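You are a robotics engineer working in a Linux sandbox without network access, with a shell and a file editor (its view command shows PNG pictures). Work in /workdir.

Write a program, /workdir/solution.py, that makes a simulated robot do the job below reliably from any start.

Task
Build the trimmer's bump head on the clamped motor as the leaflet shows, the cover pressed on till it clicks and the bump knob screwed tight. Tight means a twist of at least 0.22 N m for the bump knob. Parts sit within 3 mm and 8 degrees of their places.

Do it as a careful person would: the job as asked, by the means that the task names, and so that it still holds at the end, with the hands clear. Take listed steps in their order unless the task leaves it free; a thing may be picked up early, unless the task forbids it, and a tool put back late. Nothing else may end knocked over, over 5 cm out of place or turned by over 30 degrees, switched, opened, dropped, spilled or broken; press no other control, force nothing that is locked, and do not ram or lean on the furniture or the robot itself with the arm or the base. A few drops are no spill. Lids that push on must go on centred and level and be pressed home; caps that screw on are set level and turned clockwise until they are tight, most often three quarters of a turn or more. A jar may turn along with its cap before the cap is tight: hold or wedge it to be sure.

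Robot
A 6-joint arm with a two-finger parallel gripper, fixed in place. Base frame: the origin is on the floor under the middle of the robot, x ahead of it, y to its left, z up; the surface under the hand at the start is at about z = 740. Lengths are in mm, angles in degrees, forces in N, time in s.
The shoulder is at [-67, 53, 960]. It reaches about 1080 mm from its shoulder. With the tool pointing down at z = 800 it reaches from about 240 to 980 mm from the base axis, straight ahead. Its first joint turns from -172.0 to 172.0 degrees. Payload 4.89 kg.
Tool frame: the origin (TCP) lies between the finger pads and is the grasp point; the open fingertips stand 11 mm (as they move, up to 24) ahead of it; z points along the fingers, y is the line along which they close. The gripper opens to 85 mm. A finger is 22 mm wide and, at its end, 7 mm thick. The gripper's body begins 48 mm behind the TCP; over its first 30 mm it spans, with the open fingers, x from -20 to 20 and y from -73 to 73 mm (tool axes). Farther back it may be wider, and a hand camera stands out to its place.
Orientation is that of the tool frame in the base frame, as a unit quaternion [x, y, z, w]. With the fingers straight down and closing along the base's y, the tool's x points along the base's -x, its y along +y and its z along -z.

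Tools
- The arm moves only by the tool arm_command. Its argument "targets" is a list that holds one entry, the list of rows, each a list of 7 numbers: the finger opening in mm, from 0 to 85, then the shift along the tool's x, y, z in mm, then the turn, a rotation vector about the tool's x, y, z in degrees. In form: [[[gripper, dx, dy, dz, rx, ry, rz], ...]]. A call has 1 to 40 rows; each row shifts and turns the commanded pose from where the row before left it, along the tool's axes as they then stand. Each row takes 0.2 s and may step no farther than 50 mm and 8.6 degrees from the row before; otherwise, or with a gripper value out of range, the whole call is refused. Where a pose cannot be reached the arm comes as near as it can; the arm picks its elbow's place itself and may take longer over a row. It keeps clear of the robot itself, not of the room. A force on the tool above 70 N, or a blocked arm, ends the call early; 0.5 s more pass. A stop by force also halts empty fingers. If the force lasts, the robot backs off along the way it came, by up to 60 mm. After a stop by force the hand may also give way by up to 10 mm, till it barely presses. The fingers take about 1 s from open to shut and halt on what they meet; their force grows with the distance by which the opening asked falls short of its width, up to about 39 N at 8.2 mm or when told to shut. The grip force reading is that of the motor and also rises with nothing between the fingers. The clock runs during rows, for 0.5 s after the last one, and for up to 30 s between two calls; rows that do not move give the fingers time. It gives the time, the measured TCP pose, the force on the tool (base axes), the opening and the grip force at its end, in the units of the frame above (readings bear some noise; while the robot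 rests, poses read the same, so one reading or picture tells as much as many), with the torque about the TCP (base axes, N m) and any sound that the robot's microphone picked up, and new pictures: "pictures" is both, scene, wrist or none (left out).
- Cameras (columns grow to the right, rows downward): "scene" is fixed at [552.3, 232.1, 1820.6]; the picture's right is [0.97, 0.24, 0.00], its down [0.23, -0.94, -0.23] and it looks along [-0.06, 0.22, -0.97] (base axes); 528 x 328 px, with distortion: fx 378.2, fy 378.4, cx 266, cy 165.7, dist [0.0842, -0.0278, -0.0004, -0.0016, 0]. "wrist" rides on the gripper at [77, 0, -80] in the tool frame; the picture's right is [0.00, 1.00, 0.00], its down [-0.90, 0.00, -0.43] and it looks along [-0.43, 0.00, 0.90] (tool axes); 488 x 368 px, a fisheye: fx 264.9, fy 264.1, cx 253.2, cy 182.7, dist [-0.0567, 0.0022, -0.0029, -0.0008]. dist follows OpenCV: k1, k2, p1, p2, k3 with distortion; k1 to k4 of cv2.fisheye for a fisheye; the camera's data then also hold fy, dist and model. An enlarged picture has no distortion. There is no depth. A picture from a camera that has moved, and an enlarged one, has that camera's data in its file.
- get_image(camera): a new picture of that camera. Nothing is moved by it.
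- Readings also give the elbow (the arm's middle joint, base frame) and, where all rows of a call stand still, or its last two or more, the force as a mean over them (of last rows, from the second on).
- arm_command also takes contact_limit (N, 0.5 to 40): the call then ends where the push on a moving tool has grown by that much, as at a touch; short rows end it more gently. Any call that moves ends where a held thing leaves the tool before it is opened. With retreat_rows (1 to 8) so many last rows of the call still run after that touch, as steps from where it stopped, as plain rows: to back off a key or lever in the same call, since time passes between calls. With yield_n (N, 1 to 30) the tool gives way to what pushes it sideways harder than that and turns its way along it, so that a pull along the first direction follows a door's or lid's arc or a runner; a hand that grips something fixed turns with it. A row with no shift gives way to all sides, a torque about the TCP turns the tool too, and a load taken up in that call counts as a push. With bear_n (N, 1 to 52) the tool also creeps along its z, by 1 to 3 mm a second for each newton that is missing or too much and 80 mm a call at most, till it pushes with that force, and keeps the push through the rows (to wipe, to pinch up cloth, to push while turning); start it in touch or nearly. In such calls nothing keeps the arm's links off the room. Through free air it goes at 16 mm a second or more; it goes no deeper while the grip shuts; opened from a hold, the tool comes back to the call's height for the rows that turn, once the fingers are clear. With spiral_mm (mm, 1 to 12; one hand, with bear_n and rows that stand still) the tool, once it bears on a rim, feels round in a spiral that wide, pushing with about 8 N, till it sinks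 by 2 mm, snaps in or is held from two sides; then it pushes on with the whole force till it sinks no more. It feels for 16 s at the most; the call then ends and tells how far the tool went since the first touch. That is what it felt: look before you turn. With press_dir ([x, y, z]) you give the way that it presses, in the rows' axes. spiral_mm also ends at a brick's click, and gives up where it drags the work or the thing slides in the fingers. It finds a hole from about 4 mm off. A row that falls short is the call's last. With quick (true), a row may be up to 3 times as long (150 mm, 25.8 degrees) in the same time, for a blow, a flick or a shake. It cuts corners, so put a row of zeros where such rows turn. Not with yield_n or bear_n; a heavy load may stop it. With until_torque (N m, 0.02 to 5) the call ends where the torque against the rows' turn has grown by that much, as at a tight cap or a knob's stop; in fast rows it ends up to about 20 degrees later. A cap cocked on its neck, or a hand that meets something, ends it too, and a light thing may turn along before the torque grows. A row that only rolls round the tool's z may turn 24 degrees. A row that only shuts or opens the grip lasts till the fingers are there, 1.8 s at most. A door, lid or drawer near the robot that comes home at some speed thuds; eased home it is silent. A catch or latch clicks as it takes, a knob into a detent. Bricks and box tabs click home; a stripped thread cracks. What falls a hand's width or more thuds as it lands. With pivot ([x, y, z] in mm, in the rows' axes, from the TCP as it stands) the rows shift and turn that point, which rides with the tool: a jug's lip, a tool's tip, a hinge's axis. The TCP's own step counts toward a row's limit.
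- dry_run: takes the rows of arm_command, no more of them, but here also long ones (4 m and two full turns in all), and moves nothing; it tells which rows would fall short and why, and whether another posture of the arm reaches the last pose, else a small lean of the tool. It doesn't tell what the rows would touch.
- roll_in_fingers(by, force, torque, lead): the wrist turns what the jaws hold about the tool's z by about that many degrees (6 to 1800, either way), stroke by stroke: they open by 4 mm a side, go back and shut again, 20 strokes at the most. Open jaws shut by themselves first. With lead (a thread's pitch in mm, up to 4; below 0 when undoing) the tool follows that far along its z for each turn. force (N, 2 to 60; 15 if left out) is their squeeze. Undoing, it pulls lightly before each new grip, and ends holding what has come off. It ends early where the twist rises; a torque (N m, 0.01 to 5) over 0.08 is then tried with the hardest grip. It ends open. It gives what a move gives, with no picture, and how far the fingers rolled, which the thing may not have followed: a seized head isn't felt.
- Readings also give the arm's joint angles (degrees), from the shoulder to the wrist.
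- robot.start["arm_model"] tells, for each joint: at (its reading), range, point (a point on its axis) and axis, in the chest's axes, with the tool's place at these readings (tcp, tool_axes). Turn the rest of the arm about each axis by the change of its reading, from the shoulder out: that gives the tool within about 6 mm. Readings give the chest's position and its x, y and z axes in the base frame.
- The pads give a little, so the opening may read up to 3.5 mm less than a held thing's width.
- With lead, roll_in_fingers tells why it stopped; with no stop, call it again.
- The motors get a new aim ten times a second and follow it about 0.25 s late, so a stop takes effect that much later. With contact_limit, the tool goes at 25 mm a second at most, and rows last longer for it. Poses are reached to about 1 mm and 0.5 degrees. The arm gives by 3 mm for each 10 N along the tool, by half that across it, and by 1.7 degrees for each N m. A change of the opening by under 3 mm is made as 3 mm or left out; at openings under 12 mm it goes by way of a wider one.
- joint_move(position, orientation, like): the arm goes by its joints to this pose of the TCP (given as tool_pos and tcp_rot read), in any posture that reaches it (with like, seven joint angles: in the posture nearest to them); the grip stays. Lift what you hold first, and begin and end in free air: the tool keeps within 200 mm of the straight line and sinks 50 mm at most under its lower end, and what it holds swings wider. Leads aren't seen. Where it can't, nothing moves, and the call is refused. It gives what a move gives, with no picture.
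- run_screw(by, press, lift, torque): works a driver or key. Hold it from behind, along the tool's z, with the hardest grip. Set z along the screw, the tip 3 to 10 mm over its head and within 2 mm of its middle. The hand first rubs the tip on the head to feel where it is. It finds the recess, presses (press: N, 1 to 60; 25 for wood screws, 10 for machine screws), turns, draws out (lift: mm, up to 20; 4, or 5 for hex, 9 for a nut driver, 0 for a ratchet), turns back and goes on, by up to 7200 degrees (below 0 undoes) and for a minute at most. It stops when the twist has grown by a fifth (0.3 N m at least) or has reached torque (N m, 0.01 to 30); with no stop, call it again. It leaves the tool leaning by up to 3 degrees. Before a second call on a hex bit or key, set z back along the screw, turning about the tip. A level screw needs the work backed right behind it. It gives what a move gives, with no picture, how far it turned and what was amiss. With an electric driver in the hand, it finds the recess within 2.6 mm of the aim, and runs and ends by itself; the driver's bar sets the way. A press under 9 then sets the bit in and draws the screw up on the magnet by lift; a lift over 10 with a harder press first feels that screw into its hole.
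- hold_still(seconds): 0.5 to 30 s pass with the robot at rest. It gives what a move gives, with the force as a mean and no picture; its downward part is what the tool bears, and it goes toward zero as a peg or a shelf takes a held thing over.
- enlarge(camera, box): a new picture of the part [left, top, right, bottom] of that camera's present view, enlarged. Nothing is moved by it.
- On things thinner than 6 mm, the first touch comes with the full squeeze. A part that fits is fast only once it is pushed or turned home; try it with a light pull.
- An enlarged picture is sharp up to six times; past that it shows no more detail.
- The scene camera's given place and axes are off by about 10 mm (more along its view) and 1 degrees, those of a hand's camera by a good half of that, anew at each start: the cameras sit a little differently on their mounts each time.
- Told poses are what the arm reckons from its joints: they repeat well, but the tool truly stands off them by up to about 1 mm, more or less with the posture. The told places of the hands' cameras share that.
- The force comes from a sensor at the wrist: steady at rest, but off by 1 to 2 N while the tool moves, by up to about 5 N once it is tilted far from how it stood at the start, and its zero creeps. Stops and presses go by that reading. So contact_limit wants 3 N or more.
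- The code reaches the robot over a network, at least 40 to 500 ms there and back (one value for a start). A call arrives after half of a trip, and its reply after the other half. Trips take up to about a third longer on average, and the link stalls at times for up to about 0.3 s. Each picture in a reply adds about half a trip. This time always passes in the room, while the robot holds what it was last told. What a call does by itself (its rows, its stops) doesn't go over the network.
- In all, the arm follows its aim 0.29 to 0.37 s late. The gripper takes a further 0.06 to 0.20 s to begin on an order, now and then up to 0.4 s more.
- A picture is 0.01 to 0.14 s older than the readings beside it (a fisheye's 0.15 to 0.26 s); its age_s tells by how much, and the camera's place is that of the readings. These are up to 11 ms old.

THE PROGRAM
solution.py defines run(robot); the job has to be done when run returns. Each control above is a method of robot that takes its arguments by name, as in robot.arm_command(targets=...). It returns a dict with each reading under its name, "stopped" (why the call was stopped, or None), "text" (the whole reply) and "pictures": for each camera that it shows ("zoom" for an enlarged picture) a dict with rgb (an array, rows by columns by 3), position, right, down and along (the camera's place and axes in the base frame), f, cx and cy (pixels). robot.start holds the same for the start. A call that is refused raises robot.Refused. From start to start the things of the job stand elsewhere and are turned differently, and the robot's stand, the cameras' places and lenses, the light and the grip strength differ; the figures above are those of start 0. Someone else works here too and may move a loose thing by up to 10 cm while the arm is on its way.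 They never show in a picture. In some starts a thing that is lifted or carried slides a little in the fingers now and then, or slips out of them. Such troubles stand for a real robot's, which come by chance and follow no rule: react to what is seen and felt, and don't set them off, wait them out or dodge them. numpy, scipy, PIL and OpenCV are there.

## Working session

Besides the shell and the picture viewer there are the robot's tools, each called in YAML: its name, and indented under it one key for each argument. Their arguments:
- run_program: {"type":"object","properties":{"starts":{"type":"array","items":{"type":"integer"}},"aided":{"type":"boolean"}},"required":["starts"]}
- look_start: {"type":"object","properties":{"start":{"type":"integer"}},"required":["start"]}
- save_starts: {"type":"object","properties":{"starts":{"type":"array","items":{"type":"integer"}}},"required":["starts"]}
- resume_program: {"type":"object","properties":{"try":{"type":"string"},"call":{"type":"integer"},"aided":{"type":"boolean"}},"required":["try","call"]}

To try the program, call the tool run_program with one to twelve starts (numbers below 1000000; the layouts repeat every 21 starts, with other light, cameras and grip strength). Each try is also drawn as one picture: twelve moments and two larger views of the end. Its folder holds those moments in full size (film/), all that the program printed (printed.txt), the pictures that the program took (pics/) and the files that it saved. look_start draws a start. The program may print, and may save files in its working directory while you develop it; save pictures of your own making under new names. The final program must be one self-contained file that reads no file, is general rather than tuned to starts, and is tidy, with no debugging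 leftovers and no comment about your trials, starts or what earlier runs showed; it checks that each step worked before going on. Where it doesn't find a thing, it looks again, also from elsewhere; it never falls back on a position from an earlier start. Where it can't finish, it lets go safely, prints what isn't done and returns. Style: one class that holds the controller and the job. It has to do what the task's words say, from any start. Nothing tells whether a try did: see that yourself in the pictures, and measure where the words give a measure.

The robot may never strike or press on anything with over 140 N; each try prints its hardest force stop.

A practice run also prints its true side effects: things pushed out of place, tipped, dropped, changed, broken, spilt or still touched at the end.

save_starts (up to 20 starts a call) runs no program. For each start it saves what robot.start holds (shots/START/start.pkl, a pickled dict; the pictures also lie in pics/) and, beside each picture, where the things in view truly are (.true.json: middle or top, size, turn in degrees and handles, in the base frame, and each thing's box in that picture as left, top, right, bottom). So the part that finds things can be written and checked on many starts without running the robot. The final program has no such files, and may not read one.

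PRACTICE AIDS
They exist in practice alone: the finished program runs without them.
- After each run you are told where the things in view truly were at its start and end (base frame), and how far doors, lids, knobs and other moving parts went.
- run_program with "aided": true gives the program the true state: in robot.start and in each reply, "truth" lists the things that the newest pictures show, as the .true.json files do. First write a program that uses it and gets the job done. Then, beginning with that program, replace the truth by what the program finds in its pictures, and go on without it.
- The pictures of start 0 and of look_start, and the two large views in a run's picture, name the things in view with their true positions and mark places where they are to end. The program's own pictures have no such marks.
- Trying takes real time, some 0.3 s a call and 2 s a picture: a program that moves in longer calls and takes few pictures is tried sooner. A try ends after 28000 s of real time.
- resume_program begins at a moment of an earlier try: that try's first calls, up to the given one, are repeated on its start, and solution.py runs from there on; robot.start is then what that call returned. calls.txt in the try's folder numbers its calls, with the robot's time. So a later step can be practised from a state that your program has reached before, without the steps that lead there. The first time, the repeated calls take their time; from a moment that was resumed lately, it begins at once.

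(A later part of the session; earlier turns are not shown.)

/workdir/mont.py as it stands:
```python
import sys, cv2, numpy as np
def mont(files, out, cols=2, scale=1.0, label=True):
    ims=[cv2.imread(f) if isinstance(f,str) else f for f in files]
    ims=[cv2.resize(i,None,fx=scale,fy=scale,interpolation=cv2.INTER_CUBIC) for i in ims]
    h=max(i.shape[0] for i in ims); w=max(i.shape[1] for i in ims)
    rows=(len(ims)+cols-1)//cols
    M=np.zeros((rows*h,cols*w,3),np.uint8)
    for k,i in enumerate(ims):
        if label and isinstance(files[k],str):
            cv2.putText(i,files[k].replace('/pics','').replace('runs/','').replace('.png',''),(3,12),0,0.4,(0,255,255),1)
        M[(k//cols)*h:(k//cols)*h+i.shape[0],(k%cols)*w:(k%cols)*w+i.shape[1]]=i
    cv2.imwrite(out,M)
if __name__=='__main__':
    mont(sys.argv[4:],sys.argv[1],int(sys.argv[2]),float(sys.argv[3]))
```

```bash
cd /workdir; grep -v "fit motor\|grip \|rest T\|torque grew" runs/012_start22/printed.txt | cut -c1-190 | sed 's/ | z / z/' | head -110
```

```text
   7.3 #18  find_motor -> ok z1040.6 F [0.3, -0.2, -0.1] gap 85.2
   7.3 #18  leaflet [10.74 260.47 0.00 | 0.0 0.0 9.0] z1040.6 F [0.3, -0.2, -0.1] gap 85.2
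  60.6 #51  calibrate -> None z876.1 F [0.7, 0.0, 0.4] gap 85.2
  60.6 #51  leaflet [10.63 264.13 0.53 | 0.0 0.0 9.0] z876.1 F [0.7, 0.0, 0.4] gap 85.2
  60.6 #52  stock [] z876.1 F [0.7, 0.0, 0.4] gap 85.2
  72.8 #57        spot housing v21 ['1.65 (466.4 641.8 129)', '0.51 (471.2 624.2 129)', '0.47 (485.7 638.5 125)'] z833.9 F [0.7, 0.0, 0.0] gap 19.9
  74.5 #59        spot housing v22 ['1.61 (466.2 641.8 129)'] z810.7 F [0.4, -0.1, 0.1] gap 19.9
  84.9 #66        measure_held housing v23 q 0.94 moved [-0.36 -0.82 0.72 | -0.3 -0.2 -1.5] z812.0 F [0.7, -0.3, -1.2] gap 5.3
  84.9 #66    pick -> True z812.0 F [0.7, -0.3, -1.2] gap 5.3
  89.0 #69        measure_held housing v24 q 0.92 moved [0.34 0.07 -0.42 | -0.0 -0.0 -0.1] z919.3 F [0.3, 0.0, -0.6] gap 5.3
      #73 arm_command ['stopped in row 39: the force on the tool changed by as much as was asked'] [573.2, 549.4, 837.1] F [0.6, 0.4, 0.6] T [-0.02, 0.09, 0.02] gap 5.3
 101.5 #74      measure_held housing v25 q 0.91 moved [-0.37 -0.08 0.34 | 0.5 -0.0 0.0] z837.1 F [0.6, 0.4, 0.6] gap 5.3
 101.5 #74    lowered True [-0.32 1.04 0.10 | 0.6 -0.3 0.1] z837.1 F [0.6, 0.4, 0.6] gap 5.3
 110.7 #80      inspect housing v26 q 0.98 moved [-0.32 0.64 -0.14 | 0.2 -0.0 0.1] z912.8 F [0.3, 0.5, 0.0] gap 70.8
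 110.7 #80    inspect housing -> ok z912.8 F [0.3, 0.5, 0.0] gap 70.8
 110.7 #80  install housing -> None z912.8 F [0.3, 0.5, 0.0] gap 70.8
 117.6 #84        spot eyelet v27 ['1.71 (721.7 693.0 75)', '0.88 (706.8 696.9 77)', '0.79 (711.2 695.8 76)'] z835.9 F [-0.6, -0.5, -0.3] gap 24.5
 119.5 #86        spot eyelet v28 ['1.72 (721.3 693.2 75)', '1.26 (721.3 693.2 75)', '1.25 (721.3 693.2 75)'] z792.8 F [-0.3, -0.8, -0.1] gap 24.5
 133.1 #97        measure_held eyelet v29 q 0.80 moved [-0.44 0.61 0.22 | 0.9 0.2 0.4] z797.1 F [-0.2, -0.8, -0.7] gap 12.0
 133.1 #97    pick -> True z797.1 F [-0.2, -0.8, -0.7] gap 12.0
 139.7 #101        measure_held eyelet v30 q 0.62 moved [-0.54 -1.39 0.50 | -2.2 0.9 -2.4] z872.3 F [-0.9, 0.3, -0.6] gap 12.0
      #103 arm_command ['stopped in row 7: the force on the tool changed by as much as was asked'] [644.6, 510.0, 856.5] F [-0.1, -1.4, 1.3] T [-0.01, -0.31, -0.09] gap 12.0
 143.5 #103    lowered False [0.64 0.37 23.22 | -0.4 -0.2 180.0] z856.5 F [-0.1, -1.4, 1.3] gap 12.0
 147.6 #106        measure_held eyelet v31 q 0.77 moved [-0.50 0.44 0.51 | 1.2 -1.0 1.9] z872.5 F [-1.4, 0.1, -0.9] gap 12.0
 158.1 #113      measure_held eyelet v32 q 0.63 moved [0.25 0.94 -0.29 | 2.1 0.9 -0.9] z832.1 F [1.8, -1.4, 3.5] gap 12.0
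 158.1 #113    lowered True [1.64 -1.14 -1.31 | -3.6 0.5 179.6] z832.1 F [1.8, -1.4, 3.5] gap 12.0
 168.3 #120      inspect eyelet v33 q 0.94 moved [0.67 0.58 0.05 | -0.2 0.2 0.5] z912.4 F [0.6, -0.3, 0.2] gap 70.1
 168.3 #120    inspect eyelet -> ok z912.4 F [0.6, -0.3, 0.2] gap 70.1
 168.3 #120  install eyelet -> None z912.4 F [0.6, -0.3, 0.2] gap 70.1
 174.1 #124        spot eyelet v34 ['1.73 (663.9 393.3 106)', '0.92 (657.5 391.4 107)', '0.73 (661.9 388.6 110)'] z834.1 F [0.2, 0.2, 0.4] gap 24.0
 176.1 #126        spot eyelet v35 ['1.69 (663.9 393.0 105)', '0.88 (660.8 392.1 106)', '0.86 (655.3 390.5 106)'] z790.7 F [0.6, -0.1, 0.1] gap 24.0
 182.9 #131        measure_held eyelet v36 q 0.77 moved [-0.60 0.40 0.22 | -0.3 0.2 -0.6] z795.9 F [0.8, 0.2, -0.2] gap 12.0
 182.9 #131    pick -> True z795.9 F [0.8, 0.2, -0.2] gap 12.0
 188.6 #135        measure_held eyelet v37 q 0.79 moved [-0.61 0.21 0.30 | 0.3 -0.1 1.0] z870.8 F [0.6, 0.2, 0.6] gap 12.0
      #143 arm_command ['stopped in row 18: the force on the tool changed by as much as was asked'] [587.0, 581.3, 831.1] F [0.4, 0.7, 1.6] T [-0.02, 0.08, 0.01] gap 12.0
 201.7 #144      measure_held eyelet v38 q 0.82 moved [-0.21 0.37 0.24 | 1.4 0.2 -0.1] z831.1 F [0.4, 0.7, 1.6] gap 12.0
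 201.7 #144    lowered True [-0.42 0.57 -1.42 | -0.3 -1.0 -0.3] z831.1 F [0.4, 0.7, 1.6] gap 12.0
 209.9 #150      inspect eyelet v39 q 0.91 moved [0.46 0.58 -0.37 | -0.2 -0.3 0.0] z912.3 F [0.2, 0.0, 0.2] gap 70.1
 209.9 #150    inspect eyelet -> ok z912.3 F [0.2, 0.0, 0.2] gap 70.1
 209.9 #150  install eyelet -> None z912.3 F [0.2, 0.0, 0.2] gap 70.1
 215.2 #154        spot spring v40 ['1.49 (492.6 472.5 0)', '1.23 (490.6 468.9 0)', '1.15 (487.2 464.6 0)'] z834.3 F [0.6, -0.2, 0.6] gap 31.9
 217.0 #156        spot spring v41 ['1.50 (492.4 472.2 0)', '1.24 (490.1 468.3 0)', '1.15 (486.2 464.8 0)'] z795.6 F [0.7, -0.2, 0.3] gap 31.9
 223.9 #161        measure_held spring v42 q 0.61 moved [-0.22 0.26 0.66 | -0.2 -3.2 0.0] z796.7 F [0.8, -0.2, -0.4] gap 19.9
 223.9 #161    pick -> True z796.7 F [0.8, -0.2, -0.4] gap 19.9
 227.7 #164        measure_held spring v43 q 0.60 moved [-0.01 -0.09 0.67 | 0.0 -0.1 -0.0] z903.6 F [0.5, -0.1, 0.4] gap 19.9
      #167 arm_command ['stopped in row 35: the force on the tool changed by as much as was asked'] [618.9, 548.9, 832.1] F [0.8, 0.0, 1.4] T [0.03, 0.09, 0.02] gap 19.7
 238.3 #168      measure_held spring v44 q 0.56 moved [0.58 -0.07 -0.27 | -0.1 -0.5 -0.0] z832.1 F [0.8, 0.0, 1.4] gap 19.7
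 238.3 #168    lowered True [0.12 -0.96 -0.01 | 0.2 0.5 -170.1] z832.1 F [0.8, 0.0, 1.4] gap 19.7
 245.3 #173      inspect spring v45 q 0.63 moved [-0.34 0.50 -1.51 | 2.1 0.4 0.0] z912.1 F [0.6, -0.2, -0.1] gap 70.3
 245.3 #173    inspect spring -> ok z912.1 F [0.6, -0.2, -0.1] gap 70.3
 245.3 #173  install spring -> None z912.1 F [0.6, -0.2, -0.1] gap 70.3
 250.7 #177        spot collar v46 ['1.82 (619.5 409.9 0)', '0.59 (620.7 403.4 0)', '0.49 (616.0 404.3 0)'] z833.3 F [0.3, -0.3, 0.7] gap 36.5
 252.6 #179        spot collar v47 ['1.90 (619.5 409.6 0)', '0.64 (615.3 406.3 0)', '0.42 (620.5 416.1 0)'] z782.6 F [0.6, -0.1, 0.5] gap 36.5
 260.4 #185        measure_held collar v48 q 0.93 moved [-0.61 0.60 -0.14 | -0.1 -0.1 0.0] z790.1 F [0.3, -0.3, -0.6] gap 23.5
 260.4 #185    pick -> True z790.1 F [0.3, -0.3, -0.6] gap 23.5
 265.1 #189        measure_held collar v49 q 0.89 moved [0.34 -0.22 -0.03 | 0.0 0.0 0.0] z895.8 F [0.5, -0.4, -0.5] gap 23.5
      #192 arm_command ['stopped in row 24: the force on the tool changed by as much as was asked'] [619.4, 548.9, 846.6] F [0.3, 0.0, 1.1] T [0.01, 0.03, 0.02] gap 23.5
 273.9 #193      measure_held collar v50 q 0.80 moved [-0.39 0.21 0.31 | 0.0 0.2 0.0] z846.6 F [0.3, 0.0, 1.1] gap 23.5
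 273.9 #193    lowered True [-0.02 0.37 0.29 | 0.4 -0.0 -160.2] z846.6 F [0.3, 0.0, 1.1] gap 23.5
 280.7 #198      inspect collar v51 q 0.92 moved [-0.15 0.40 -0.13 | 0.2 0.0 0.0] z912.3 F [0.1, 0.4, -0.1] gap 70.3
 280.7 #198    inspect collar -> ok z912.3 F [0.1, 0.4, -0.1] gap 70.3
 280.7 #198  install collar -> None z912.3 F [0.1, 0.4, -0.1] gap 70.3
 287.2 #202        spot spool v52 ['0.27 (885.4 312.1 0)'] z833.8 F [0.3, -0.2, 1.0] gap 52.3
 287.2 #202      sight -> False z833.8 F [0.3, -0.2, 1.0] gap 52.3
 287.2 #202    pick -> False z833.8 F [0.3, -0.2, 1.0] gap 52.3
 292.5 #221      stock [('ousing', [619.0, 548.0, 808.0], -45.0, 0), ('eyelet', [652.0, 515.0, 810.0], 135.0, 0), ('eyelet', [587.0, 580.0, 810.0], -45.0, 0), ('spring', [618.0, 547.0, 810.0
 292.5 #221    survey -> None z1041.8 F [0.6, 0.1, 0.2] gap 52.3
 306.2 #224        spot spool v54 ['1.53 (928.0 350.8 0)', '0.36 (914.2 357.2 0)', '0.36 (924.9 335.9 0)'] z834.1 F [-0.2, -0.3, 0.1] gap 52.3
 307.8 #226        spot spool v55 ['1.26 (927.9 350.4 0)'] z819.2 F [-0.2, -0.5, 0.1] gap 52.3
 321.4 #237        measure_held spool v56 q 0.64 moved [-0.17 0.26 0.84 | -0.2 -0.6 -0.1] z816.4 F [-0.2, -0.7, -1.2] gap 37.9
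 321.4 #237    pick -> True z816.4 F [-0.2, -0.7, -1.2] gap 37.9
      #238 arm_command ['heard: thud', 'stopped in row 3: the held thing left the tool'] [924.8, 349.0, 896.8] F [0.0, -0.3, -0.4] T [0.03, -0.02, 0.02] gap 3.6
 326.4 #239    hover -> False z922.6 F [-0.4, -0.3, 0.1] gap 0.0
 333.7 #244      inspect spool v57 q 0.13 moved [0.06 0.07 -0.80 | -0.3 -0.3 0.0] z912.8 F [0.5, -0.1, 0.3] gap 70.1
 333.7 #244    inspect spool -> None z912.8 F [0.5, -0.1, 0.3] gap 70.1
 339.3 #263      stock [('ousing', [619.0, 548.0, 808.0], -45.0, 0), ('eyelet', [652.0, 515.0, 810.0], 135.0, 0), ('eyelet', [587.0, 580.0, 810.0], -45.0, 0), ('spring', [618.0, 547.0, 810.0
 339.3 #263    survey -> None z1038.9 F [0.5, -0.2, 0.4] gap 70.1
 355.0 #267        spot spool v59 ['1.49 (942.0 344.6 0)', '0.33 (928.5 352.5 0)', '0.30 (937.3 330.5 0)'] z834.0 F [-0.3, -1.0, -0.2] gap 52.1
 356.6 #269        spot spool v60 ['1.34 (941.9 344.3 0)'] z819.2 F [0.1, -0.3, -0.1] gap 52.1
 365.1 #275        measure_held spool v61 q 0.72 moved [-0.55 -0.17 0.82 | 0.1 -0.5 0.1] z816.2 F [0.0, -0.5, -1.3] gap 37.2
 365.1 #275    pick -> True z816.2 F [0.0, -0.5, -1.3] gap 37.2
 371.1 #279        measure_held spool v62 q 0.73 moved [-0.28 -0.22 -0.17 | -0.0 0.0 0.2] z922.4 F [-0.2, -0.2, -0.4] gap 37.2
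      #287 arm_command ['stopped in row 36: the force on the tool changed by as much as was asked'] [615.5, 545.2, 851.0] F [0.1, -0.2, -1.1] T [0.05, -0.04, 0.01] gap 37.2
 387.1 #287    lowered False [-0.26 -0.41 4.70 | 0.0 0.1 -90.1] z851.0 F [0.1, -0.2, -1.1] gap 37.2
 391.9 #290        measure_held spool v63 q 0.68 moved [0.21 -0.33 -0.00 | 0.1 -0.0 0.2] z921.6 F [0.0, -0.9, -1.5] gap 37.2
      #293 arm_command ['stopped in row 37: the force on the tool changed by as much as was asked'] [615.2, 545.1, 846.5] F [0.2, 0.1, 0.5] T [0.04, -0.06, 0.02] gap 37.2
 403.0 #294      measure_held spool v64 q 0.34 moved [0.24 0.13 -0.35 | 0.4 -0.7 -0.3] z846.5 F [0.2, 0.1, 0.5] gap 37.2
 403.0 #294    measure_held -> False z846.5 F [0.2, 0.1, 0.5] gap 37.2
 403.0 #294    lowered True [0.14 -0.50 0.51 | 0.9 0.4 -89.7] z846.5 F [0.2, 0.1, 0.5] gap 37.2
 409.6 #299      inspect spool v65 q 0.70 moved [-0.32 0.27 0.92 | 1.5 0.1 0.0] z912.0 F [0.6, -0.7, -0.6] gap 70.3
 409.6 #299    inspect spool -> ok z912.0 F [0.6, -0.7, -0.6] gap 70.3
 409.6 #299  install spool -> None z912.0 F [0.6, -0.7, -0.6] gap 70.3
 415.7 #303        spot cover v66 ['1.83 (310.8 709.9 0)', '0.43 (328.6 725.0 0)', '0.41 (331.1 696.6 0)'] z831.3 F [0.8, -0.2, 0.1] gap 62.4
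 418.4 #305        spot cover v67 ['1.74 (310.8 710.0 0)'] z789.8 F [0.7, -0.3, 0.4] gap 62.4
 431.1 #314        measure_held cover v68 q 0.93 moved [-0.23 -0.61 0.22 | -0.0 -0.2 0.0] z796.0 F [0.2, -0.3, -0.8] gap 50.4
 431.1 #314    pick -> True z796.0 F [0.2, -0.3, -0.8] gap 50.4
      #315 arm_command ['heard: thud', 'stopped in row 3: the held thing left the tool'] [310.9, 709.5, 897.3] F [0.5, -0.2, -0.5] T [0.02, 0.07, 0.01] gap 37.7
 436.1 #316    hover -> False z901.8 F [0.3, 0.2, 0.3] gap 0.0
 442.9 #321      inspect cover v69 q 0.14 moved [0.10 0.17 0.20 | -0.7 0.7 -0.0] z911.6 F [0.3, 0.0, 0.6] gap 70.3
 442.9 #321    inspect cover -> None z911.6 F [0.3, 0.0, 0.6] gap 70.3
 448.5 #340      stock [('ousing', [619.0, 548.0, 808.0], -45.0, 0), ('eyelet', [652.0, 515.0, 810.0], 135.0, 0), ('eyelet', [587.0, 580.0, 810.0], -45.0, 0), ('spring', [617.0, 547.0, 810.0
Stopped: too many surveys. Not done: cover, knob
```

```bash
cd /workdir && for r in 29 32; do echo == $r; grep -v "fit motor\|grip \|rest T\|torque grew\|-> True\|-> ok\|-> None\|spot \|stock\|changed by as much" runs/012_start$r/printed.txt | cut -c1-190 | sed 's/ | z / z/' | head -70; done
```

```text
== 29
   4.0 #18  leaflet [30.40 257.56 0.00 | 0.0 0.0 -1.5] z1039.9 F [0.4, -0.1, 0.5] gap 85.2
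  47.2 #51  leaflet [23.00 262.33 0.16 | 0.0 0.0 0.0] z877.0 F [0.7, -0.4, 0.4] gap 85.2
  69.6 #70        measure_held housing v23 q 0.96 moved [-0.07 1.17 0.86 | -0.1 0.0 -0.2] z812.5 F [0.2, -0.4, -1.3] gap 5.2
  73.1 #73        measure_held housing v24 q 0.97 moved [0.15 -0.33 -0.13 | 0.1 -0.1 0.0] z919.3 F [0.1, 0.1, -0.1] gap 5.2
  87.8 #81      measure_held housing v25 q 0.96 moved [-0.38 -0.59 0.21 | -0.5 0.2 -0.1] z837.9 F [0.4, -0.3, -0.1] gap 5.2
  87.8 #81    lowered True [0.64 0.18 -0.32 | 0.3 0.6 0.2] z837.9 F [0.4, -0.3, -0.1] gap 5.2
  96.1 #87      inspect housing v26 q 0.98 moved [0.20 0.24 -0.60 | 0.0 -0.0 -0.1] z913.2 F [0.6, -0.1, 0.4] gap 70.0
 109.4 #98        measure_held eyelet v29 q 0.72 moved [-0.77 -0.19 0.78 | -1.5 -0.4 -2.2] z797.8 F [-0.3, -0.8, 0.7] gap 12.0
 114.7 #102        measure_held eyelet v30 q 0.80 moved [-0.87 0.82 0.13 | 0.2 0.5 0.1] z874.1 F [-0.4, 0.3, 0.0] gap 12.0
 122.1 #107      measure_held eyelet v31 q 0.77 moved [-0.18 0.88 -0.33 | 1.8 0.9 1.7] z832.8 F [0.3, -0.6, 3.1] gap 12.0
 122.1 #107    lowered True [0.34 -0.76 -0.90 | -0.7 1.3 178.0] z832.8 F [0.3, -0.6, 3.1] gap 12.0
 130.8 #114      inspect eyelet v32 q 0.88 moved [-0.11 0.25 -0.04 | -0.4 0.3 -1.0] z913.3 F [0.6, -0.1, 0.6] gap 70.0
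 150.4 #131        measure_held eyelet v35 q 0.80 moved [-0.34 0.09 0.35 | -0.2 -1.0 -0.3] z798.3 F [0.5, 0.8, -0.4] gap 12.0
 155.6 #135        measure_held eyelet v36 q 0.74 moved [0.98 0.12 -0.28 | -0.5 0.1 -0.7] z873.8 F [0.2, 0.6, -0.1] gap 12.0
 166.8 #144      measure_held eyelet v37 q 0.68 moved [-0.48 0.51 -0.09 | 0.2 0.2 -0.2] z834.5 F [-0.6, 0.6, 1.0] gap 12.0
 166.8 #144    lowered True [-0.18 1.44 0.31 | 0.8 -0.1 -179.9] z834.5 F [-0.6, 0.6, 1.0] gap 12.0
 174.3 #150      inspect eyelet v38 q 0.55 moved [0.51 -0.21 -0.38 | -0.2 -0.2 -0.8] z912.4 F [0.0, -0.1, 0.3] gap 70.4
 189.2 #162        measure_held spring v41 q 0.52 moved [-0.23 -0.20 0.67 | -0.9 -1.0 -0.0] z797.1 F [0.7, -0.1, 0.1] gap 19.6
 192.5 #165        measure_held spring v42 q 0.62 moved [0.62 -0.06 -0.34 | -1.2 -0.5 -0.0] z904.5 F [0.4, -0.1, 0.1] gap 19.6
 205.1 #172      measure_held spring v43 q 0.70 moved [-0.68 0.50 0.43 | 0.3 0.0 0.0] z831.8 F [0.5, -0.5, 0.8] gap 19.6
 205.1 #172    lowered True [-0.82 2.17 -0.22 | -0.2 -0.1 -10.4] z831.8 F [0.5, -0.5, 0.8] gap 19.6
 211.2 #177      inspect spring v44 q 0.54 moved [-0.14 0.06 -0.13 | 0.4 -0.3 -0.0] z912.0 F [0.3, 0.0, -0.2] gap 70.8
 223.6 #188        measure_held collar v47 q 0.97 moved [-0.46 1.25 0.84 | -0.0 -0.0 0.1] z790.1 F [0.6, -0.4, -0.2] gap 24.0
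 227.2 #191        measure_held collar v48 q 0.96 moved [-0.32 0.03 -0.39 | -0.0 0.1 0.0] z898.0 F [0.6, 0.1, -0.2] gap 24.0
 239.8 #200      measure_held collar v49 q 0.94 moved [0.21 -0.09 0.37 | 0.1 -0.2 0.0] z847.1 F [0.4, -0.6, 0.8] gap 24.0
 239.8 #200    lowered True [0.09 0.81 -0.26 | 0.0 0.2 39.9] z847.1 F [0.4, -0.6, 0.8] gap 24.0
 246.2 #205      inspect collar v50 q 0.95 moved [0.08 0.85 -0.01 | 0.0 -0.0 -0.0] z912.8 F [0.2, -0.6, 0.1] gap 70.0
 268.4 #224        measure_held spool v53 q 0.76 moved [-0.42 1.00 0.64 | -0.1 -0.2 -0.4] z815.4 F [0.6, 0.1, -1.1] gap 37.6
 271.6 #227        measure_held spool v54 q 0.75 moved [0.02 0.27 0.17 | 0.1 0.1 -0.2] z922.8 F [0.0, -0.1, -0.6] gap 37.6
 281.4 #230    lowered False [-0.26 1.10 3.52 | -0.3 0.4 -120.3] z849.9 F [0.1, -0.1, -1.0] gap 37.6
 285.9 #233        measure_held spool v55 q 0.75 moved [0.01 -0.28 -0.24 | -0.0 -0.1 0.1] z921.9 F [-0.4, -0.4, -0.4] gap 37.6
 298.0 #239      measure_held spool v56 q 0.56 moved [-0.22 -0.07 0.33 | 0.0 -0.3 0.0] z845.7 F [-0.4, -0.8, 0.5] gap 37.6
 298.0 #239    lowered True [0.04 1.46 -0.75 | -0.1 0.1 -120.4] z845.7 F [-0.4, -0.8, 0.5] gap 37.6
 304.6 #244      inspect spool v57 q 0.71 moved [0.03 1.66 0.73 | 1.4 -0.2 -0.0] z911.9 F [0.5, -0.2, -0.2] gap 70.8
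 321.4 #257        measure_held cover v60 q 0.61 moved [-0.51 0.42 0.74 | -0.5 -1.2 -0.0] z795.9 F [-0.1, -0.6, -0.5] gap 49.6
 325.5 #260        measure_held cover v61 q 0.94 moved [-0.65 0.30 -0.07 | 0.5 1.3 -0.0] z902.4 F [-0.1, -0.8, -0.3] gap 49.6
 337.8 #269      measure_held cover v62 q 0.93 moved [-0.58 -0.02 -0.16 | -0.0 0.2 0.0] z852.3 F [0.4, -0.6, 0.8] gap 49.6
 337.8 #269    lowered True [-0.41 1.14 1.14 | -0.2 -0.0 -120.2] z852.3 F [0.4, -0.6, 0.8] gap 49.6
      #277 arm_command ['heard: snap'] [688.7, 477.2, 850.6] F [-5.9, -4.7, 21.8] T [0.03, 0.18, 0.08] gap 49.6
 358.2 #283      inspect cover v63 q 0.88 moved [-0.33 0.35 0.13 | -0.1 0.0 -0.0] z912.4 F [0.1, -0.5, -0.5] gap 70.8
 377.4 #300        measure_held knob v66 q 0.78 moved [-0.31 0.62 0.65 | -0.0 0.0 0.0] z789.8 F [0.0, -0.4, -0.5] gap 46.4
 381.1 #303        measure_held knob v67 q 0.76 moved [-0.16 -0.27 0.48 | 0.1 -0.0 0.0] z897.1 F [0.4, -0.3, -0.6] gap 46.4
 390.6 #312      measure_held knob v68 q 0.81 moved [-0.35 0.12 0.03 | 0.1 0.2 0.0] z874.6 F [0.2, -0.3, 0.7] gap 46.4
 390.6 #312    lowered True [0.31 0.42 6.70 | 0.0 -0.1 -150.1] z874.6 F [0.2, -0.3, 0.7] gap 46.4
      #320 roll_in_fingers ['mean force: [0.45, -0.03, -0.33]', 'strokes: 6'] [689.5, 477.4, 870.5] F [0.4, 0.0, -0.2] T [0.01, 0.07, 0.04] gap 69.2
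      #329 roll_in_fingers ['mean force: [0.44, -0.75, -0.31]', 'strokes: 6'] [688.9, 477.1, 867.2] F [0.7, -0.7, -0.3] T [0.13, 0.09, 0.03] gap 68.0
      #338 roll_in_fingers ['mean force: [0.29, -0.68, -0.24]', 'strokes: 6', 'stopped: the twist at the wrist rose to the torque asked for'] [690.1, 477.4, 863.2] F [0.3, -0.9, -0.1] T [0.1
 620.0 #371      knob_is_tight -> False z864.5 F [0.1, -0.2, -0.5] gap 60.0
      #375 roll_in_fingers ['mean force: [0.25, -0.69, -0.42]', 'strokes: 2', 'stopped: the twist at the wrist rose to the torque asked for'] [689.4, 477.4, 863.9] F [0.2, -0.8, -0.4] T [0.1
 671.1 #405      knob_is_tight -> False z864.7 F [0.4, -0.7, -0.2] gap 59.6
      #413 roll_in_fingers ['mean force: [0.21, -0.33, -0.3]', 'strokes: 2', 'stopped: the twist at the wrist rose to the torque asked for'] [689.2, 477.2, 863.1] F [0.3, -0.2, -0.4] T [0.04
 729.6 #447      knob_is_tight -> False z863.5 F [0.2, -0.5, -0.4] gap 60.8
      #450 roll_in_fingers ['mean force: [0.24, -0.1, -0.66]', 'strokes: 2', 'stopped: the twist at the wrist rose to the torque asked for'] [689.1, 477.0, 863.5] F [0.4, 0.0, -0.5] T [0.03,
 782.3 #483      knob_is_tight -> False z865.0 F [0.0, -0.4, -0.5] gap 59.6
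      #485 roll_in_fingers ['mean force: [-0.19, -0.71, -0.28]', 'strokes: 2', 'stopped: the twist at the wrist rose to the torque asked for'] [688.9, 477.0, 864.6] F [0.1, -0.9, -0.3] T [0.
 834.7 #519      knob_is_tight -> False z863.8 F [0.3, -0.3, 0.0] gap 59.6
      #527 roll_in_fingers ['mean force: [0.19, -0.37, -0.24]', 'strokes: 2', 'stopped: the twist at the wrist rose to the torque asked for'] [688.8, 477.0, 862.3] F [0.2, -0.4, -0.2] T [0.0
 892.8 #561      knob_is_tight -> False z863.5 F [0.1, -0.2, -0.2] gap 60.8
 892.8 #561    screw_knob -> False z863.5 F [0.1, -0.2, -0.2] gap 60.8
 895.2 #564      inspect knob v69 q 0.80 moved [0.11 0.21 -0.26 | -0.4 -0.1 -0.0] z912.5 F [0.5, -0.2, 0.0] gap 70.8
== 32
   3.9 #18  leaflet [108.75 221.73 0.00 | 0.0 0.0 12.0] z1039.8 F [0.1, 0.1, -0.2] gap 85.0
  54.8 #51  leaflet [93.73 212.98 0.18 | 0.0 0.0 13.5] z876.1 F [0.6, 0.2, 0.0] gap 85.0
  81.1 #70        measure_held housing v23 q 0.96 moved [-0.09 0.55 0.50 | -0.0 -0.1 -0.3] z812.2 F [0.1, 0.2, -1.2] gap 5.1
  85.0 #73        measure_held housing v24 q 0.95 moved [0.12 -0.65 0.09 | 0.1 -0.1 0.0] z918.8 F [-0.3, 0.0, -0.6] gap 5.1
  99.9 #80      measure_held housing v25 q 0.90 moved [-0.34 -0.23 -0.31 | -0.5 0.2 -0.1] z836.6 F [0.2, -0.2, 0.8] gap 5.1
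  99.9 #80    lowered True [-0.11 0.69 0.02 | -0.7 1.1 -179.5] z836.6 F [0.2, -0.2, 0.8] gap 5.1
 109.1 #86      inspect housing v26 q 0.98 moved [-0.47 0.84 -0.26 | 0.2 -0.0 0.2] z911.4 F [0.6, -0.4, 0.3] gap 69.8
 125.4 #99        measure_held eyelet v29 q 0.72 moved [-0.57 0.28 0.35 | 0.9 0.4 0.7] z797.1 F [0.2, -0.2, -0.2] gap 17.2
 156.5 #119        measure_held eyelet v32 q 0.63 moved [-0.11 0.07 0.47 | 0.6 -0.1 0.4] z795.5 F [0.2, 0.2, -0.6] gap 12.1
 161.8 #123        measure_held eyelet v33 q 0.77 moved [-0.28 0.37 0.33 | 0.3 1.1 0.3] z870.5 F [0.1, -0.4, 0.5] gap 12.1
 173.5 #131      measure_held eyelet v34 q 0.71 moved [0.83 0.66 -0.75 | 1.0 -1.1 -0.4] z831.0 F [2.1, -1.7, 4.6] gap 12.1
 173.5 #131    lowered True [0.97 0.90 -0.67 | 1.1 -1.1 0.5] z831.0 F [2.1, -1.7, 4.6] gap 12.1
 183.6 #138      inspect eyelet v35 q 0.88 moved [0.82 1.12 0.32 | -0.3 0.2 0.6] z913.0 F [0.7, -0.7, -0.3] gap 69.8
 213.1 #157        measure_held eyelet v38 q 0.67 moved [-0.37 -0.55 0.12 | 0.5 0.4 0.7] z796.0 F [0.1, -0.3, -0.5] gap 12.1
 220.2 #161        measure_held eyelet v39 q 0.71 moved [0.60 0.50 0.01 | -1.0 -0.4 -1.3] z871.5 F [0.0, 0.2, 0.8] gap 12.1
 231.1 #168      measure_held eyelet v40 q 0.74 moved [0.28 0.44 -0.16 | 0.4 0.3 1.7] z830.5 F [0.1, 1.3, 1.3] gap 12.1
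 231.1 #168    lowered True [-1.46 0.36 -1.70 | -0.3 -0.3 -1.3] z830.5 F [0.1, 1.3, 1.3] gap 12.1
 240.2 #174      inspect eyelet v41 q 0.90 moved [-0.23 0.98 -0.06 | -0.3 -0.2 -0.2] z912.1 F [-0.3, 0.4, 0.0] gap 70.6
 255.9 #185        measure_held spring v44 q 0.54 moved [-0.29 -0.12 0.87 | 0.1 -0.9 -0.0] z797.0 F [0.0, -0.2, -0.3] gap 20.3
 261.9 #189        measure_held spring v45 q 0.56 moved [0.32 -0.32 -0.60 | -0.8 0.3 -0.0] z903.9 F [0.4, 0.2, -0.1] gap 20.3
 272.6 #193      measure_held spring v46 q 0.63 moved [0.58 0.02 -0.56 | 0.1 0.6 0.0] z831.8 F [0.2, -0.1, 1.3] gap 20.3
 272.6 #193    lowered True [1.25 -1.41 0.58 | 0.3 -0.9 -160.2] z831.8 F [0.2, -0.1, 1.3] gap 20.3
 279.9 #198      inspect spring v47 q 0.56 moved [0.24 0.12 0.13 | 0.5 -0.2 0.0] z912.1 F [-0.1, 0.4, -0.4] gap 70.6
 300.4 #215        measure_held collar v50 q 0.89 moved [0.23 -0.24 -0.03 | -0.0 -0.3 -0.0] z790.4 F [0.3, -0.1, -0.3] gap 23.8
 304.1 #218        measure_held collar v51 q 0.92 moved [0.02 0.20 0.40 | 0.0 0.3 0.0] z897.0 F [-0.1, -0.2, 0.2] gap 23.8
 318.3 #227      measure_held collar v52 q 0.80 moved [-0.17 -0.15 -0.22 | 0.1 -0.0 -0.0] z846.3 F [0.2, 0.5, 1.3] gap 23.8
 318.3 #227    lowered True [0.09 0.55 0.13 | -0.4 -0.0 -179.8] z846.3 F [0.2, 0.5, 1.3] gap 23.8
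 325.0 #232      inspect collar v53 q 0.88 moved [-0.05 0.77 0.33 | 0.2 -0.1 -0.0] z912.3 F [-0.2, 0.9, 0.0] gap 70.6
 344.1 #246        measure_held spool v56 q 0.64 moved [0.14 -0.24 0.33 | -0.1 -0.5 0.0] z814.3 F [-0.1, 0.2, -0.9] gap 37.4
 348.4 #249        measure_held spool v57 q 0.71 moved [-0.13 0.75 0.45 | 0.1 0.2 0.0] z920.0 F [0.0, -0.2, -0.5] gap 37.4
 359.5 #253      measure_held spool v58 q 0.44 moved [-0.27 -0.14 0.43 | -0.2 -0.6 -0.0] z844.2 F [0.2, 0.5, 1.2] gap 37.4
 359.5 #253    lowered True [0.10 1.08 -0.93 | 0.5 0.5 -50.0] z844.2 F [0.2, 0.5, 1.2] gap 37.4
 365.9 #258      inspect spool v59 q 0.68 moved [0.56 1.02 0.87 | 1.4 0.1 0.0] z911.7 F [0.1, 0.0, -0.4] gap 71.0
 387.6 #273        measure_held cover v62 q 0.95 moved [0.24 0.07 -0.29 | -0.0 -0.1 -0.0] z795.0 F [0.1, -0.1, -0.1] gap 49.5
 393.4 #277        measure_held cover v63 q 0.91 moved [-0.36 0.17 0.30 | -0.1 0.3 0.0] z901.5 F [-0.2, 0.4, 0.0] gap 49.5
 404.5 #283      measure_held cover v64 q 0.91 moved [0.39 0.03 0.06 | -0.0 0.1 -0.0] z852.7 F [0.2, 0.1, 1.5] gap 49.5
 404.5 #283    lowered True [0.11 0.21 1.41 | -0.0 0.4 10.0] z852.7 F [0.2, 0.1, 1.5] gap 49.5
      #291 arm_command ['heard: snap'] [654.8, 583.7, 850.9] F [-4.9, -3.5, 19.3] T [-0.21, 0.05, 0.03] gap 49.5
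 427.7 #297      inspect cover v65 q 0.89 moved [0.01 -0.39 0.26 | -0.0 -0.0 -0.0] z912.1 F [-0.3, 0.5, -0.5] gap 70.6
 442.6 #308        measure_held knob v68 q 0.76 moved [-0.24 -0.41 0.15 | 0.1 0.1 -0.0] z790.9 F [-0.3, 0.5, -0.9] gap 46.4
 446.2 #311        measure_held knob v69 q 0.73 moved [-0.19 0.30 0.26 | -0.1 -0.1 0.0] z896.3 F [-0.3, 0.7, -0.2] gap 46.4
 456.5 #319      measure_held knob v70 q 0.76 moved [-0.16 0.01 0.04 | 0.1 0.0 0.0] z874.1 F [-0.5, -0.1, 0.5] gap 46.4
 456.5 #319    lowered True [-0.07 0.13 7.13 | -0.1 0.0 100.0] z874.1 F [-0.5, -0.1, 0.5] gap 46.4
      #328 roll_in_fingers ['mean force: [-0.38, 0.55, -0.07]', 'strokes: 6'] [654.3, 582.7, 871.8] F [-0.1, 0.5, -0.2] T [-0.06, -0.03, 0.0] gap 67.5
      #331 roll_in_fingers ['mean force: [-0.43, 0.24, 0.2]', 'strokes: 6'] [654.6, 583.4, 869.3] F [-0.5, 0.2, 0.3] T [-0.02, -0.07, 0.0] gap 67.5
      #340 roll_in_fingers ['mean force: [-0.29, 0.8, 0.09]', 'strokes: 6', 'stopped: the twist at the wrist rose to the torque asked for'] [654.3, 583.0, 866.5] F [-0.2, 0.7, 0.1] T [-0.1, 
 688.8 #368      knob_is_tight -> False z863.8 F [-0.8, 0.4, 0.2] gap 60.5
      #375 roll_in_fingers ['mean force: [-0.77, 0.77, 0.25]', 'strokes: 2', 'stopped: the twist at the wrist rose to the torque asked for'] [654.8, 583.2, 863.6] F [-0.7, 0.6, 0.4] T [-0.09
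 748.0 #403      knob_is_tight -> False z863.4 F [-0.5, 0.8, -0.1] gap 60.8
      #409 roll_in_fingers ['mean force: [-0.23, 0.77, -0.1]', 'strokes: 2', 'stopped: the twist at the wrist rose to the torque asked for'] [654.4, 582.9, 862.2] F [-0.4, 0.8, 0.0] T [-0.11
 806.1 #438      knob_is_tight -> False z866.0 F [-0.3, 1.0, 0.0] gap 60.5
      #441 roll_in_fingers ['mean force: [-0.44, 0.44, -0.04]', 'strokes: 2', 'stopped: the twist at the wrist rose to the torque asked for'] [654.5, 583.0, 866.1] F [-0.4, 0.3, -0.1] T [-0.
 860.4 #469      knob_is_tight -> False z863.7 F [-0.5, 0.5, 0.5] gap 60.5
      #472 roll_in_fingers ['mean force: [-0.05, 1.03, -0.01]', 'strokes: 2', 'stopped: the twist at the wrist rose to the torque asked for'] [654.1, 582.9, 864.7] F [0.0, 1.0, -0.1] T [-0.1
 914.7 #500      knob_is_tight -> False z863.9 F [0.1, 1.2, -0.3] gap 60.5
      #503 roll_in_fingers ['mean force: [0.31, 0.54, -0.18]', 'strokes: 2', 'stopped: the twist at the wrist rose to the torque asked for'] [654.6, 582.9, 864.8] F [0.4, 0.4, -0.1] T [-0.05
 976.3 #537      knob_is_tight -> False z863.2 F [-0.2, 0.4, 0.0] gap 60.8
 976.3 #537    screw_knob -> False z863.2 F [-0.2, 0.4, 0.0] gap 60.8
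 979.1 #540      inspect knob v71 q 0.79 moved [0.11 0.06 -0.14 | -0.1 0.1 -0.0] z912.4 F [0.0, 0.8, -0.5] gap 71.0
```

```bash
cd /workdir && grep -A34 "#338 roll" runs/012_start29/printed.txt | cut -c1-200 | sed 's/stopped in row//; s/the torque grew by the amount asked//'; grep -A34 "#340 roll" runs/012_start32/printed.txt | cut -c1-200 | sed 's/stopped in row//; s/the torque grew by the amount asked//'; python3 mont.py v/a.png 6 0.65 $(ls runs/012_start22/fit_*.jpg | grep "eyelet\|spring\|spool")
```

```text
      #338 roll_in_fingers ['mean force: [0.29, -0.68, -0.24]', 'strokes: 6', 'stopped: the twist at the wrist rose to the torque asked for'] [690.1, 477.4, 863.2] F [0.3, -0.9, -0.1] T [0.14, 0.04, 0
 588.8 #345        rest T [0.16, 0.0, 0.0] twist -0.2 | z 867.4 F [0.1, -1.1, 0.1] gap 67.7
      #347 arm_command [' 3: '] [688.8, 477.0, 867.3] F [2.6, -2.3, -0.3] T [0.25, 0.11, -0.07] gap 46.4
 593.0 #348        rest T [-0.2, -0.29, -0.05] twist -0.6 | z 867.2 F [0.6, -1.5, -0.3] gap 46.4
      #349 arm_command [' 3: '] [688.8, 476.9, 867.0] F [2.4, -1.4, -0.2] T [0.24, 0.15, -0.15] gap 46.4
 595.3 #350        rest T [-0.28, -0.37, 0.0] twist -0.9 | z 866.9 F [-1.1, -0.8, 0.0] gap 46.4
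      #351 arm_command [' 3: '] [688.7, 476.9, 867.1] F [2.5, -2.2, 0.2] T [0.27, 0.04, -0.14] gap 46.4
 597.5 #352        rest T [-0.29, -0.37, -0.03] twist -1.2 | z 866.9 F [0.0, -1.3, -0.5] gap 46.4
      #353 arm_command [' 3: '] [688.7, 476.8, 866.8] F [-2.0, 0.4, 1.0] T [-0.01, 0.03, 0.11] gap 46.4
 599.9 #354        rest T [0.29, 0.09, -0.22] twist -1.5 | z 866.7 F [2.3, -2.1, -0.4] gap 46.4
      #355 arm_command [' 3: '] [688.6, 476.7, 866.5] F [2.6, -1.8, -0.3] T [0.43, 0.32, -0.19] gap 46.4
 602.2 #356        rest T [-0.28, -0.34, -0.02] twist -1.8 | z 866.4 F [0.0, -1.0, -0.1] gap 46.4
      #357 arm_command [' 3: '] [688.6, 476.6, 866.3] F [1.0, -1.0, -0.2] T [-0.22, -0.28, -0.03] gap 46.4
 604.5 #358        rest T [-0.06, -0.02, 0.05] twist -2.2 | z 866.1 F [-2.0, 0.3, 0.1] gap 46.4
      #359 arm_command [' 3: '] [688.6, 476.6, 866.0] F [0.7, -0.5, -0.3] T [0.51, 0.47, -0.17] gap 46.4
 606.8 #360        rest T [-0.21, -0.33, -0.08] twist -2.5 | z 865.8 F [0.4, -1.4, -0.6] gap 46.4
      #361 arm_command [' 3: '] [688.5, 476.8, 865.6] F [1.1, -1.3, -0.4] T [-0.15, -0.32, -0.09] gap 46.4
 609.1 #362        rest T [0.17, 0.28, -0.08] twist -2.9 | z 865.5 F [-1.1, 0.9, 0.3] gap 46.4
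      #363 arm_command [' 4: '] [688.5, 476.8, 865.4] F [2.7, -2.2, -0.5] T [0.28, 0.09, -0.18] gap 46.0
 611.6 #364        rest T [-0.05, -0.09, 0.01] twist -3.5 | z 865.3 F [-2.4, 0.3, 0.6] gap 46.0
      #365 arm_command [' 4: '] [688.5, 476.6, 865.3] F [-1.2, 0.3, 0.8] T [0.22, 0.22, 0.0] gap 46.0
 614.0 #366        rest T [0.41, 0.25, -0.27] twist -3.9 | z 865.2 F [2.3, -1.5, -0.5] gap 46.0
      #367 arm_command [' 4: '] [688.4, 476.6, 865.1] F [2.9, -2.3, -0.5] T [0.4, 0.17, -0.16] gap 46.0
 616.4 #368        rest T [-0.33, -0.34, -0.08] twist -4.4 | z 865.0 F [-1.2, 0.0, -0.2] gap 46.0
      #369 arm_command [' 3: '] [688.4, 476.6, 864.9] F [2.0, -2.0, -0.2] T [0.05, -0.14, -0.04] gap 46.0
 618.7 #370        rest T [-0.13, -0.11, 0.05] twist -4.9 | z 864.8 F [-2.2, 0.4, 0.4] gap 46.0
 620.0 #371      knob_is_tight -> False | z 864.5 F [0.1, -0.2, -0.5] gap 60.0
      #375 roll_in_fingers ['mean force: [0.25, -0.69, -0.42]', 'strokes: 2', 'stopped: the twist at the wrist rose to the torque asked for'] [689.4, 477.4, 863.9] F [0.2, -0.8, -0.4] T [0.14, -0.01, 
 639.9 #379        rest T [0.08, -0.07, 0.02] twist -0.1 | z 867.1 F [-0.4, -0.4, -0.2] gap 68.8
      #381 arm_command [' 3: '] [688.9, 477.1, 867.4] F [-1.0, -0.5, 0.7] T [0.17, 0.21, 0.04] gap 46.0
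 644.3 #382        rest T [0.29, 0.25, -0.11] twist -0.7 | z 867.3 F [-1.3, -0.2, -0.1] gap 46.0
      #383 arm_command [' 4: '] [688.8, 477.0, 867.2] F [-1.1, -0.4, 0.5] T [-0.18, -0.24, 0.03] gap 46.0
 646.7 #384        rest T [-0.16, -0.23, -0.02] twist -1.2 | z 867.2 F [-1.6, -0.3, 0.7] gap 46.0
      #385 arm_command [' 4: '] [688.8, 477.0, 867.1] F [-1.8, -0.1, 0.4] T [-0.2, -0.29, 0.04] gap 46.0
 649.1 #386        rest T [-0.2, -0.33, -0.03] twist -1.6 | z 867.0 F [-2.1, 0.1, 0.4] gap 46.0
      #340 roll_in_fingers ['mean force: [-0.29, 0.8, 0.09]', 'strokes: 6', 'stopped: the twist at the wrist rose to the torque asked for'] [654.3, 583.0, 866.5] F [-0.2, 0.7, 0.1] T [-0.1, -0.02, 0.0
 652.5 #342        rest T [-0.08, -0.06, 0.0] twist -0.3 | z 866.7 F [-0.4, 0.6, 0.1] gap 67.5
      #344 arm_command [' 4: '] [654.4, 582.9, 866.5] F [1.3, -0.2, -0.2] T [0.25, 0.28, -0.22] gap 46.4
 657.6 #345        rest T [0.23, 0.26, -0.28] twist -0.9 | z 866.3 F [1.5, -0.4, -0.3] gap 46.4
      #346 arm_command [' 4: '] [654.4, 582.8, 866.2] F [0.3, 0.3, 0.3] T [0.33, 0.27, -0.29] gap 46.4
 660.3 #347        rest T [0.34, 0.33, -0.27] twist -1.5 | z 866.1 F [-0.8, 0.5, 0.4] gap 46.4
      #348 arm_command [' 4: '] [654.4, 582.8, 866.0] F [-1.2, 0.5, -0.2] T [-0.39, -0.52, -0.11] gap 46.4
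 663.0 #349        rest T [-0.29, -0.49, -0.16] twist -2.0 | z 865.8 F [-0.3, -0.1, -0.5] gap 46.4
      #350 arm_command [' 5: '] [654.2, 582.6, 865.7] F [0.9, -0.3, -0.4] T [0.02, -0.1, -0.29] gap 46.0
 665.8 #351        rest T [-0.14, -0.36, -0.31] twist -2.9 | z 865.6 F [0.4, -0.5, -0.1] gap 46.0
      #352 arm_command [' 5: '] [654.2, 582.6, 865.6] F [-2.4, 1.1, 0.4] T [-0.41, -0.51, -0.1] gap 46.0
 668.6 #353        rest T [-0.43, -0.53, -0.22] twist -3.8 | z 865.5 F [-2.0, 0.6, 0.3] gap 46.0
      #354 arm_command [' 5: '] [654.2, 582.6, 865.5] F [0.0, 1.4, 0.0] T [-0.17, -0.26, -0.21] gap 45.6
 671.5 #355        rest T [0.19, 0.39, -0.29] twist -4.7 | z 865.3 F [-2.0, 1.3, 0.1] gap 45.6
      #356 arm_command [' 4: '] [654.3, 582.6, 865.1] F [0.0, 0.9, -0.4] T [0.37, 0.38, -0.28] gap 45.6
 674.1 #357        rest T [0.05, -0.1, -0.25] twist -5.2 | z 864.9 F [1.5, -1.0, -0.7] gap 45.6
      #358 arm_command [' 4: '] [654.3, 582.6, 864.8] F [0.5, -0.9, 0.5] T [0.14, 0.33, -0.23] gap 45.6
 676.9 #359        rest T [-0.52, -0.57, 0.02] twist -5.5 | z 864.7 F [-1.4, 2.8, 0.0] gap 45.6
      #360 arm_command [' 4: '] [654.2, 582.6, 864.4] F [-1.4, -0.4, 0.7] T [0.33, 0.38, -0.2] gap 45.6
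 679.6 #361        rest T [-0.66, -0.65, -0.02] twist -5.8 | z 864.3 F [0.2, 1.0, -0.3] gap 45.6
      #362 arm_command [' 4: '] [654.2, 582.6, 864.2] F [0.8, -1.5, 0.4] T [0.15, 0.33, -0.23] gap 45.6
 682.1 #363        rest T [0.45, 0.42, -0.2] twist -6.0 | z 864.1 F [-1.8, -0.1, 0.6] gap 45.6
      #364 arm_command [' 3: '] [654.1, 582.6, 863.9] F [0.3, -0.9, 0.1] T [-0.43, -0.27, -0.02] gap 45.6
 684.7 #365        rest T [-0.04, 0.14, -0.18] twist -6.3 | z 864.0 F [1.0, -1.7, 0.2] gap 45.6
      #366 arm_command [' 4: '] [654.1, 582.6, 863.9] F [-2.0, 0.2, 0.8] T [0.51, 0.36, -0.13] gap 45.2
 687.2 #367        rest T [0.09, -0.21, 0.04] twist -6.4 | z 863.8 F [-3.1, 2.0, -0.2] gap 45.2
 688.8 #368      knob_is_tight -> False | z 863.8 F [-0.8, 0.4, 0.2] gap 60.5
      #375 roll_in_fingers ['mean force: [-0.77, 0.77, 0.25]', 'strokes: 2', 'stopped: the twist at the wrist rose to the torque asked for'] [654.8, 583.2, 863.6] F [-0.7, 0.6, 0.4] T [-0.09, -0.09, 0
 711.6 #377        rest T [-0.06, -0.07, 0.01] twist -0.1 | z 866.3 F [-0.5, 0.4, -0.2] gap 68.2
      #379 arm_command [' 4: '] [654.4, 582.8, 866.2] F [0.5, -0.3, -0.8] T [0.23, 0.23, -0.21] gap 46.8
 716.7 #380        rest T [-0.1, 0.03, -0.07] twist -0.9 | z 866.0 F [-3.0, 1.7, -0.2] gap 46.8
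      #381 arm_command [' 4: '] [654.3, 582.8, 865.9] F [-1.5, 1.4, -0.3] T [0.13, 0.24, -0.19] gap 46.4
 719.3 #382        rest T [0.14, 0.21, -0.21] twist -1.3 | z 865.9 F [-1.6, 1.3, -0.3] gap 46.4
      #383 arm_command [' 4: '] [654.3, 582.6, 865.7] F [0.3, 0.5, -0.1] T [0.21, 0.29, -0.24] gap 46.4
 722.0 #384        rest T [0.23, 0.29, -0.27] twist -1.6 | z 865.6 F [0.8, 0.0, 0.2] gap 46.4
```

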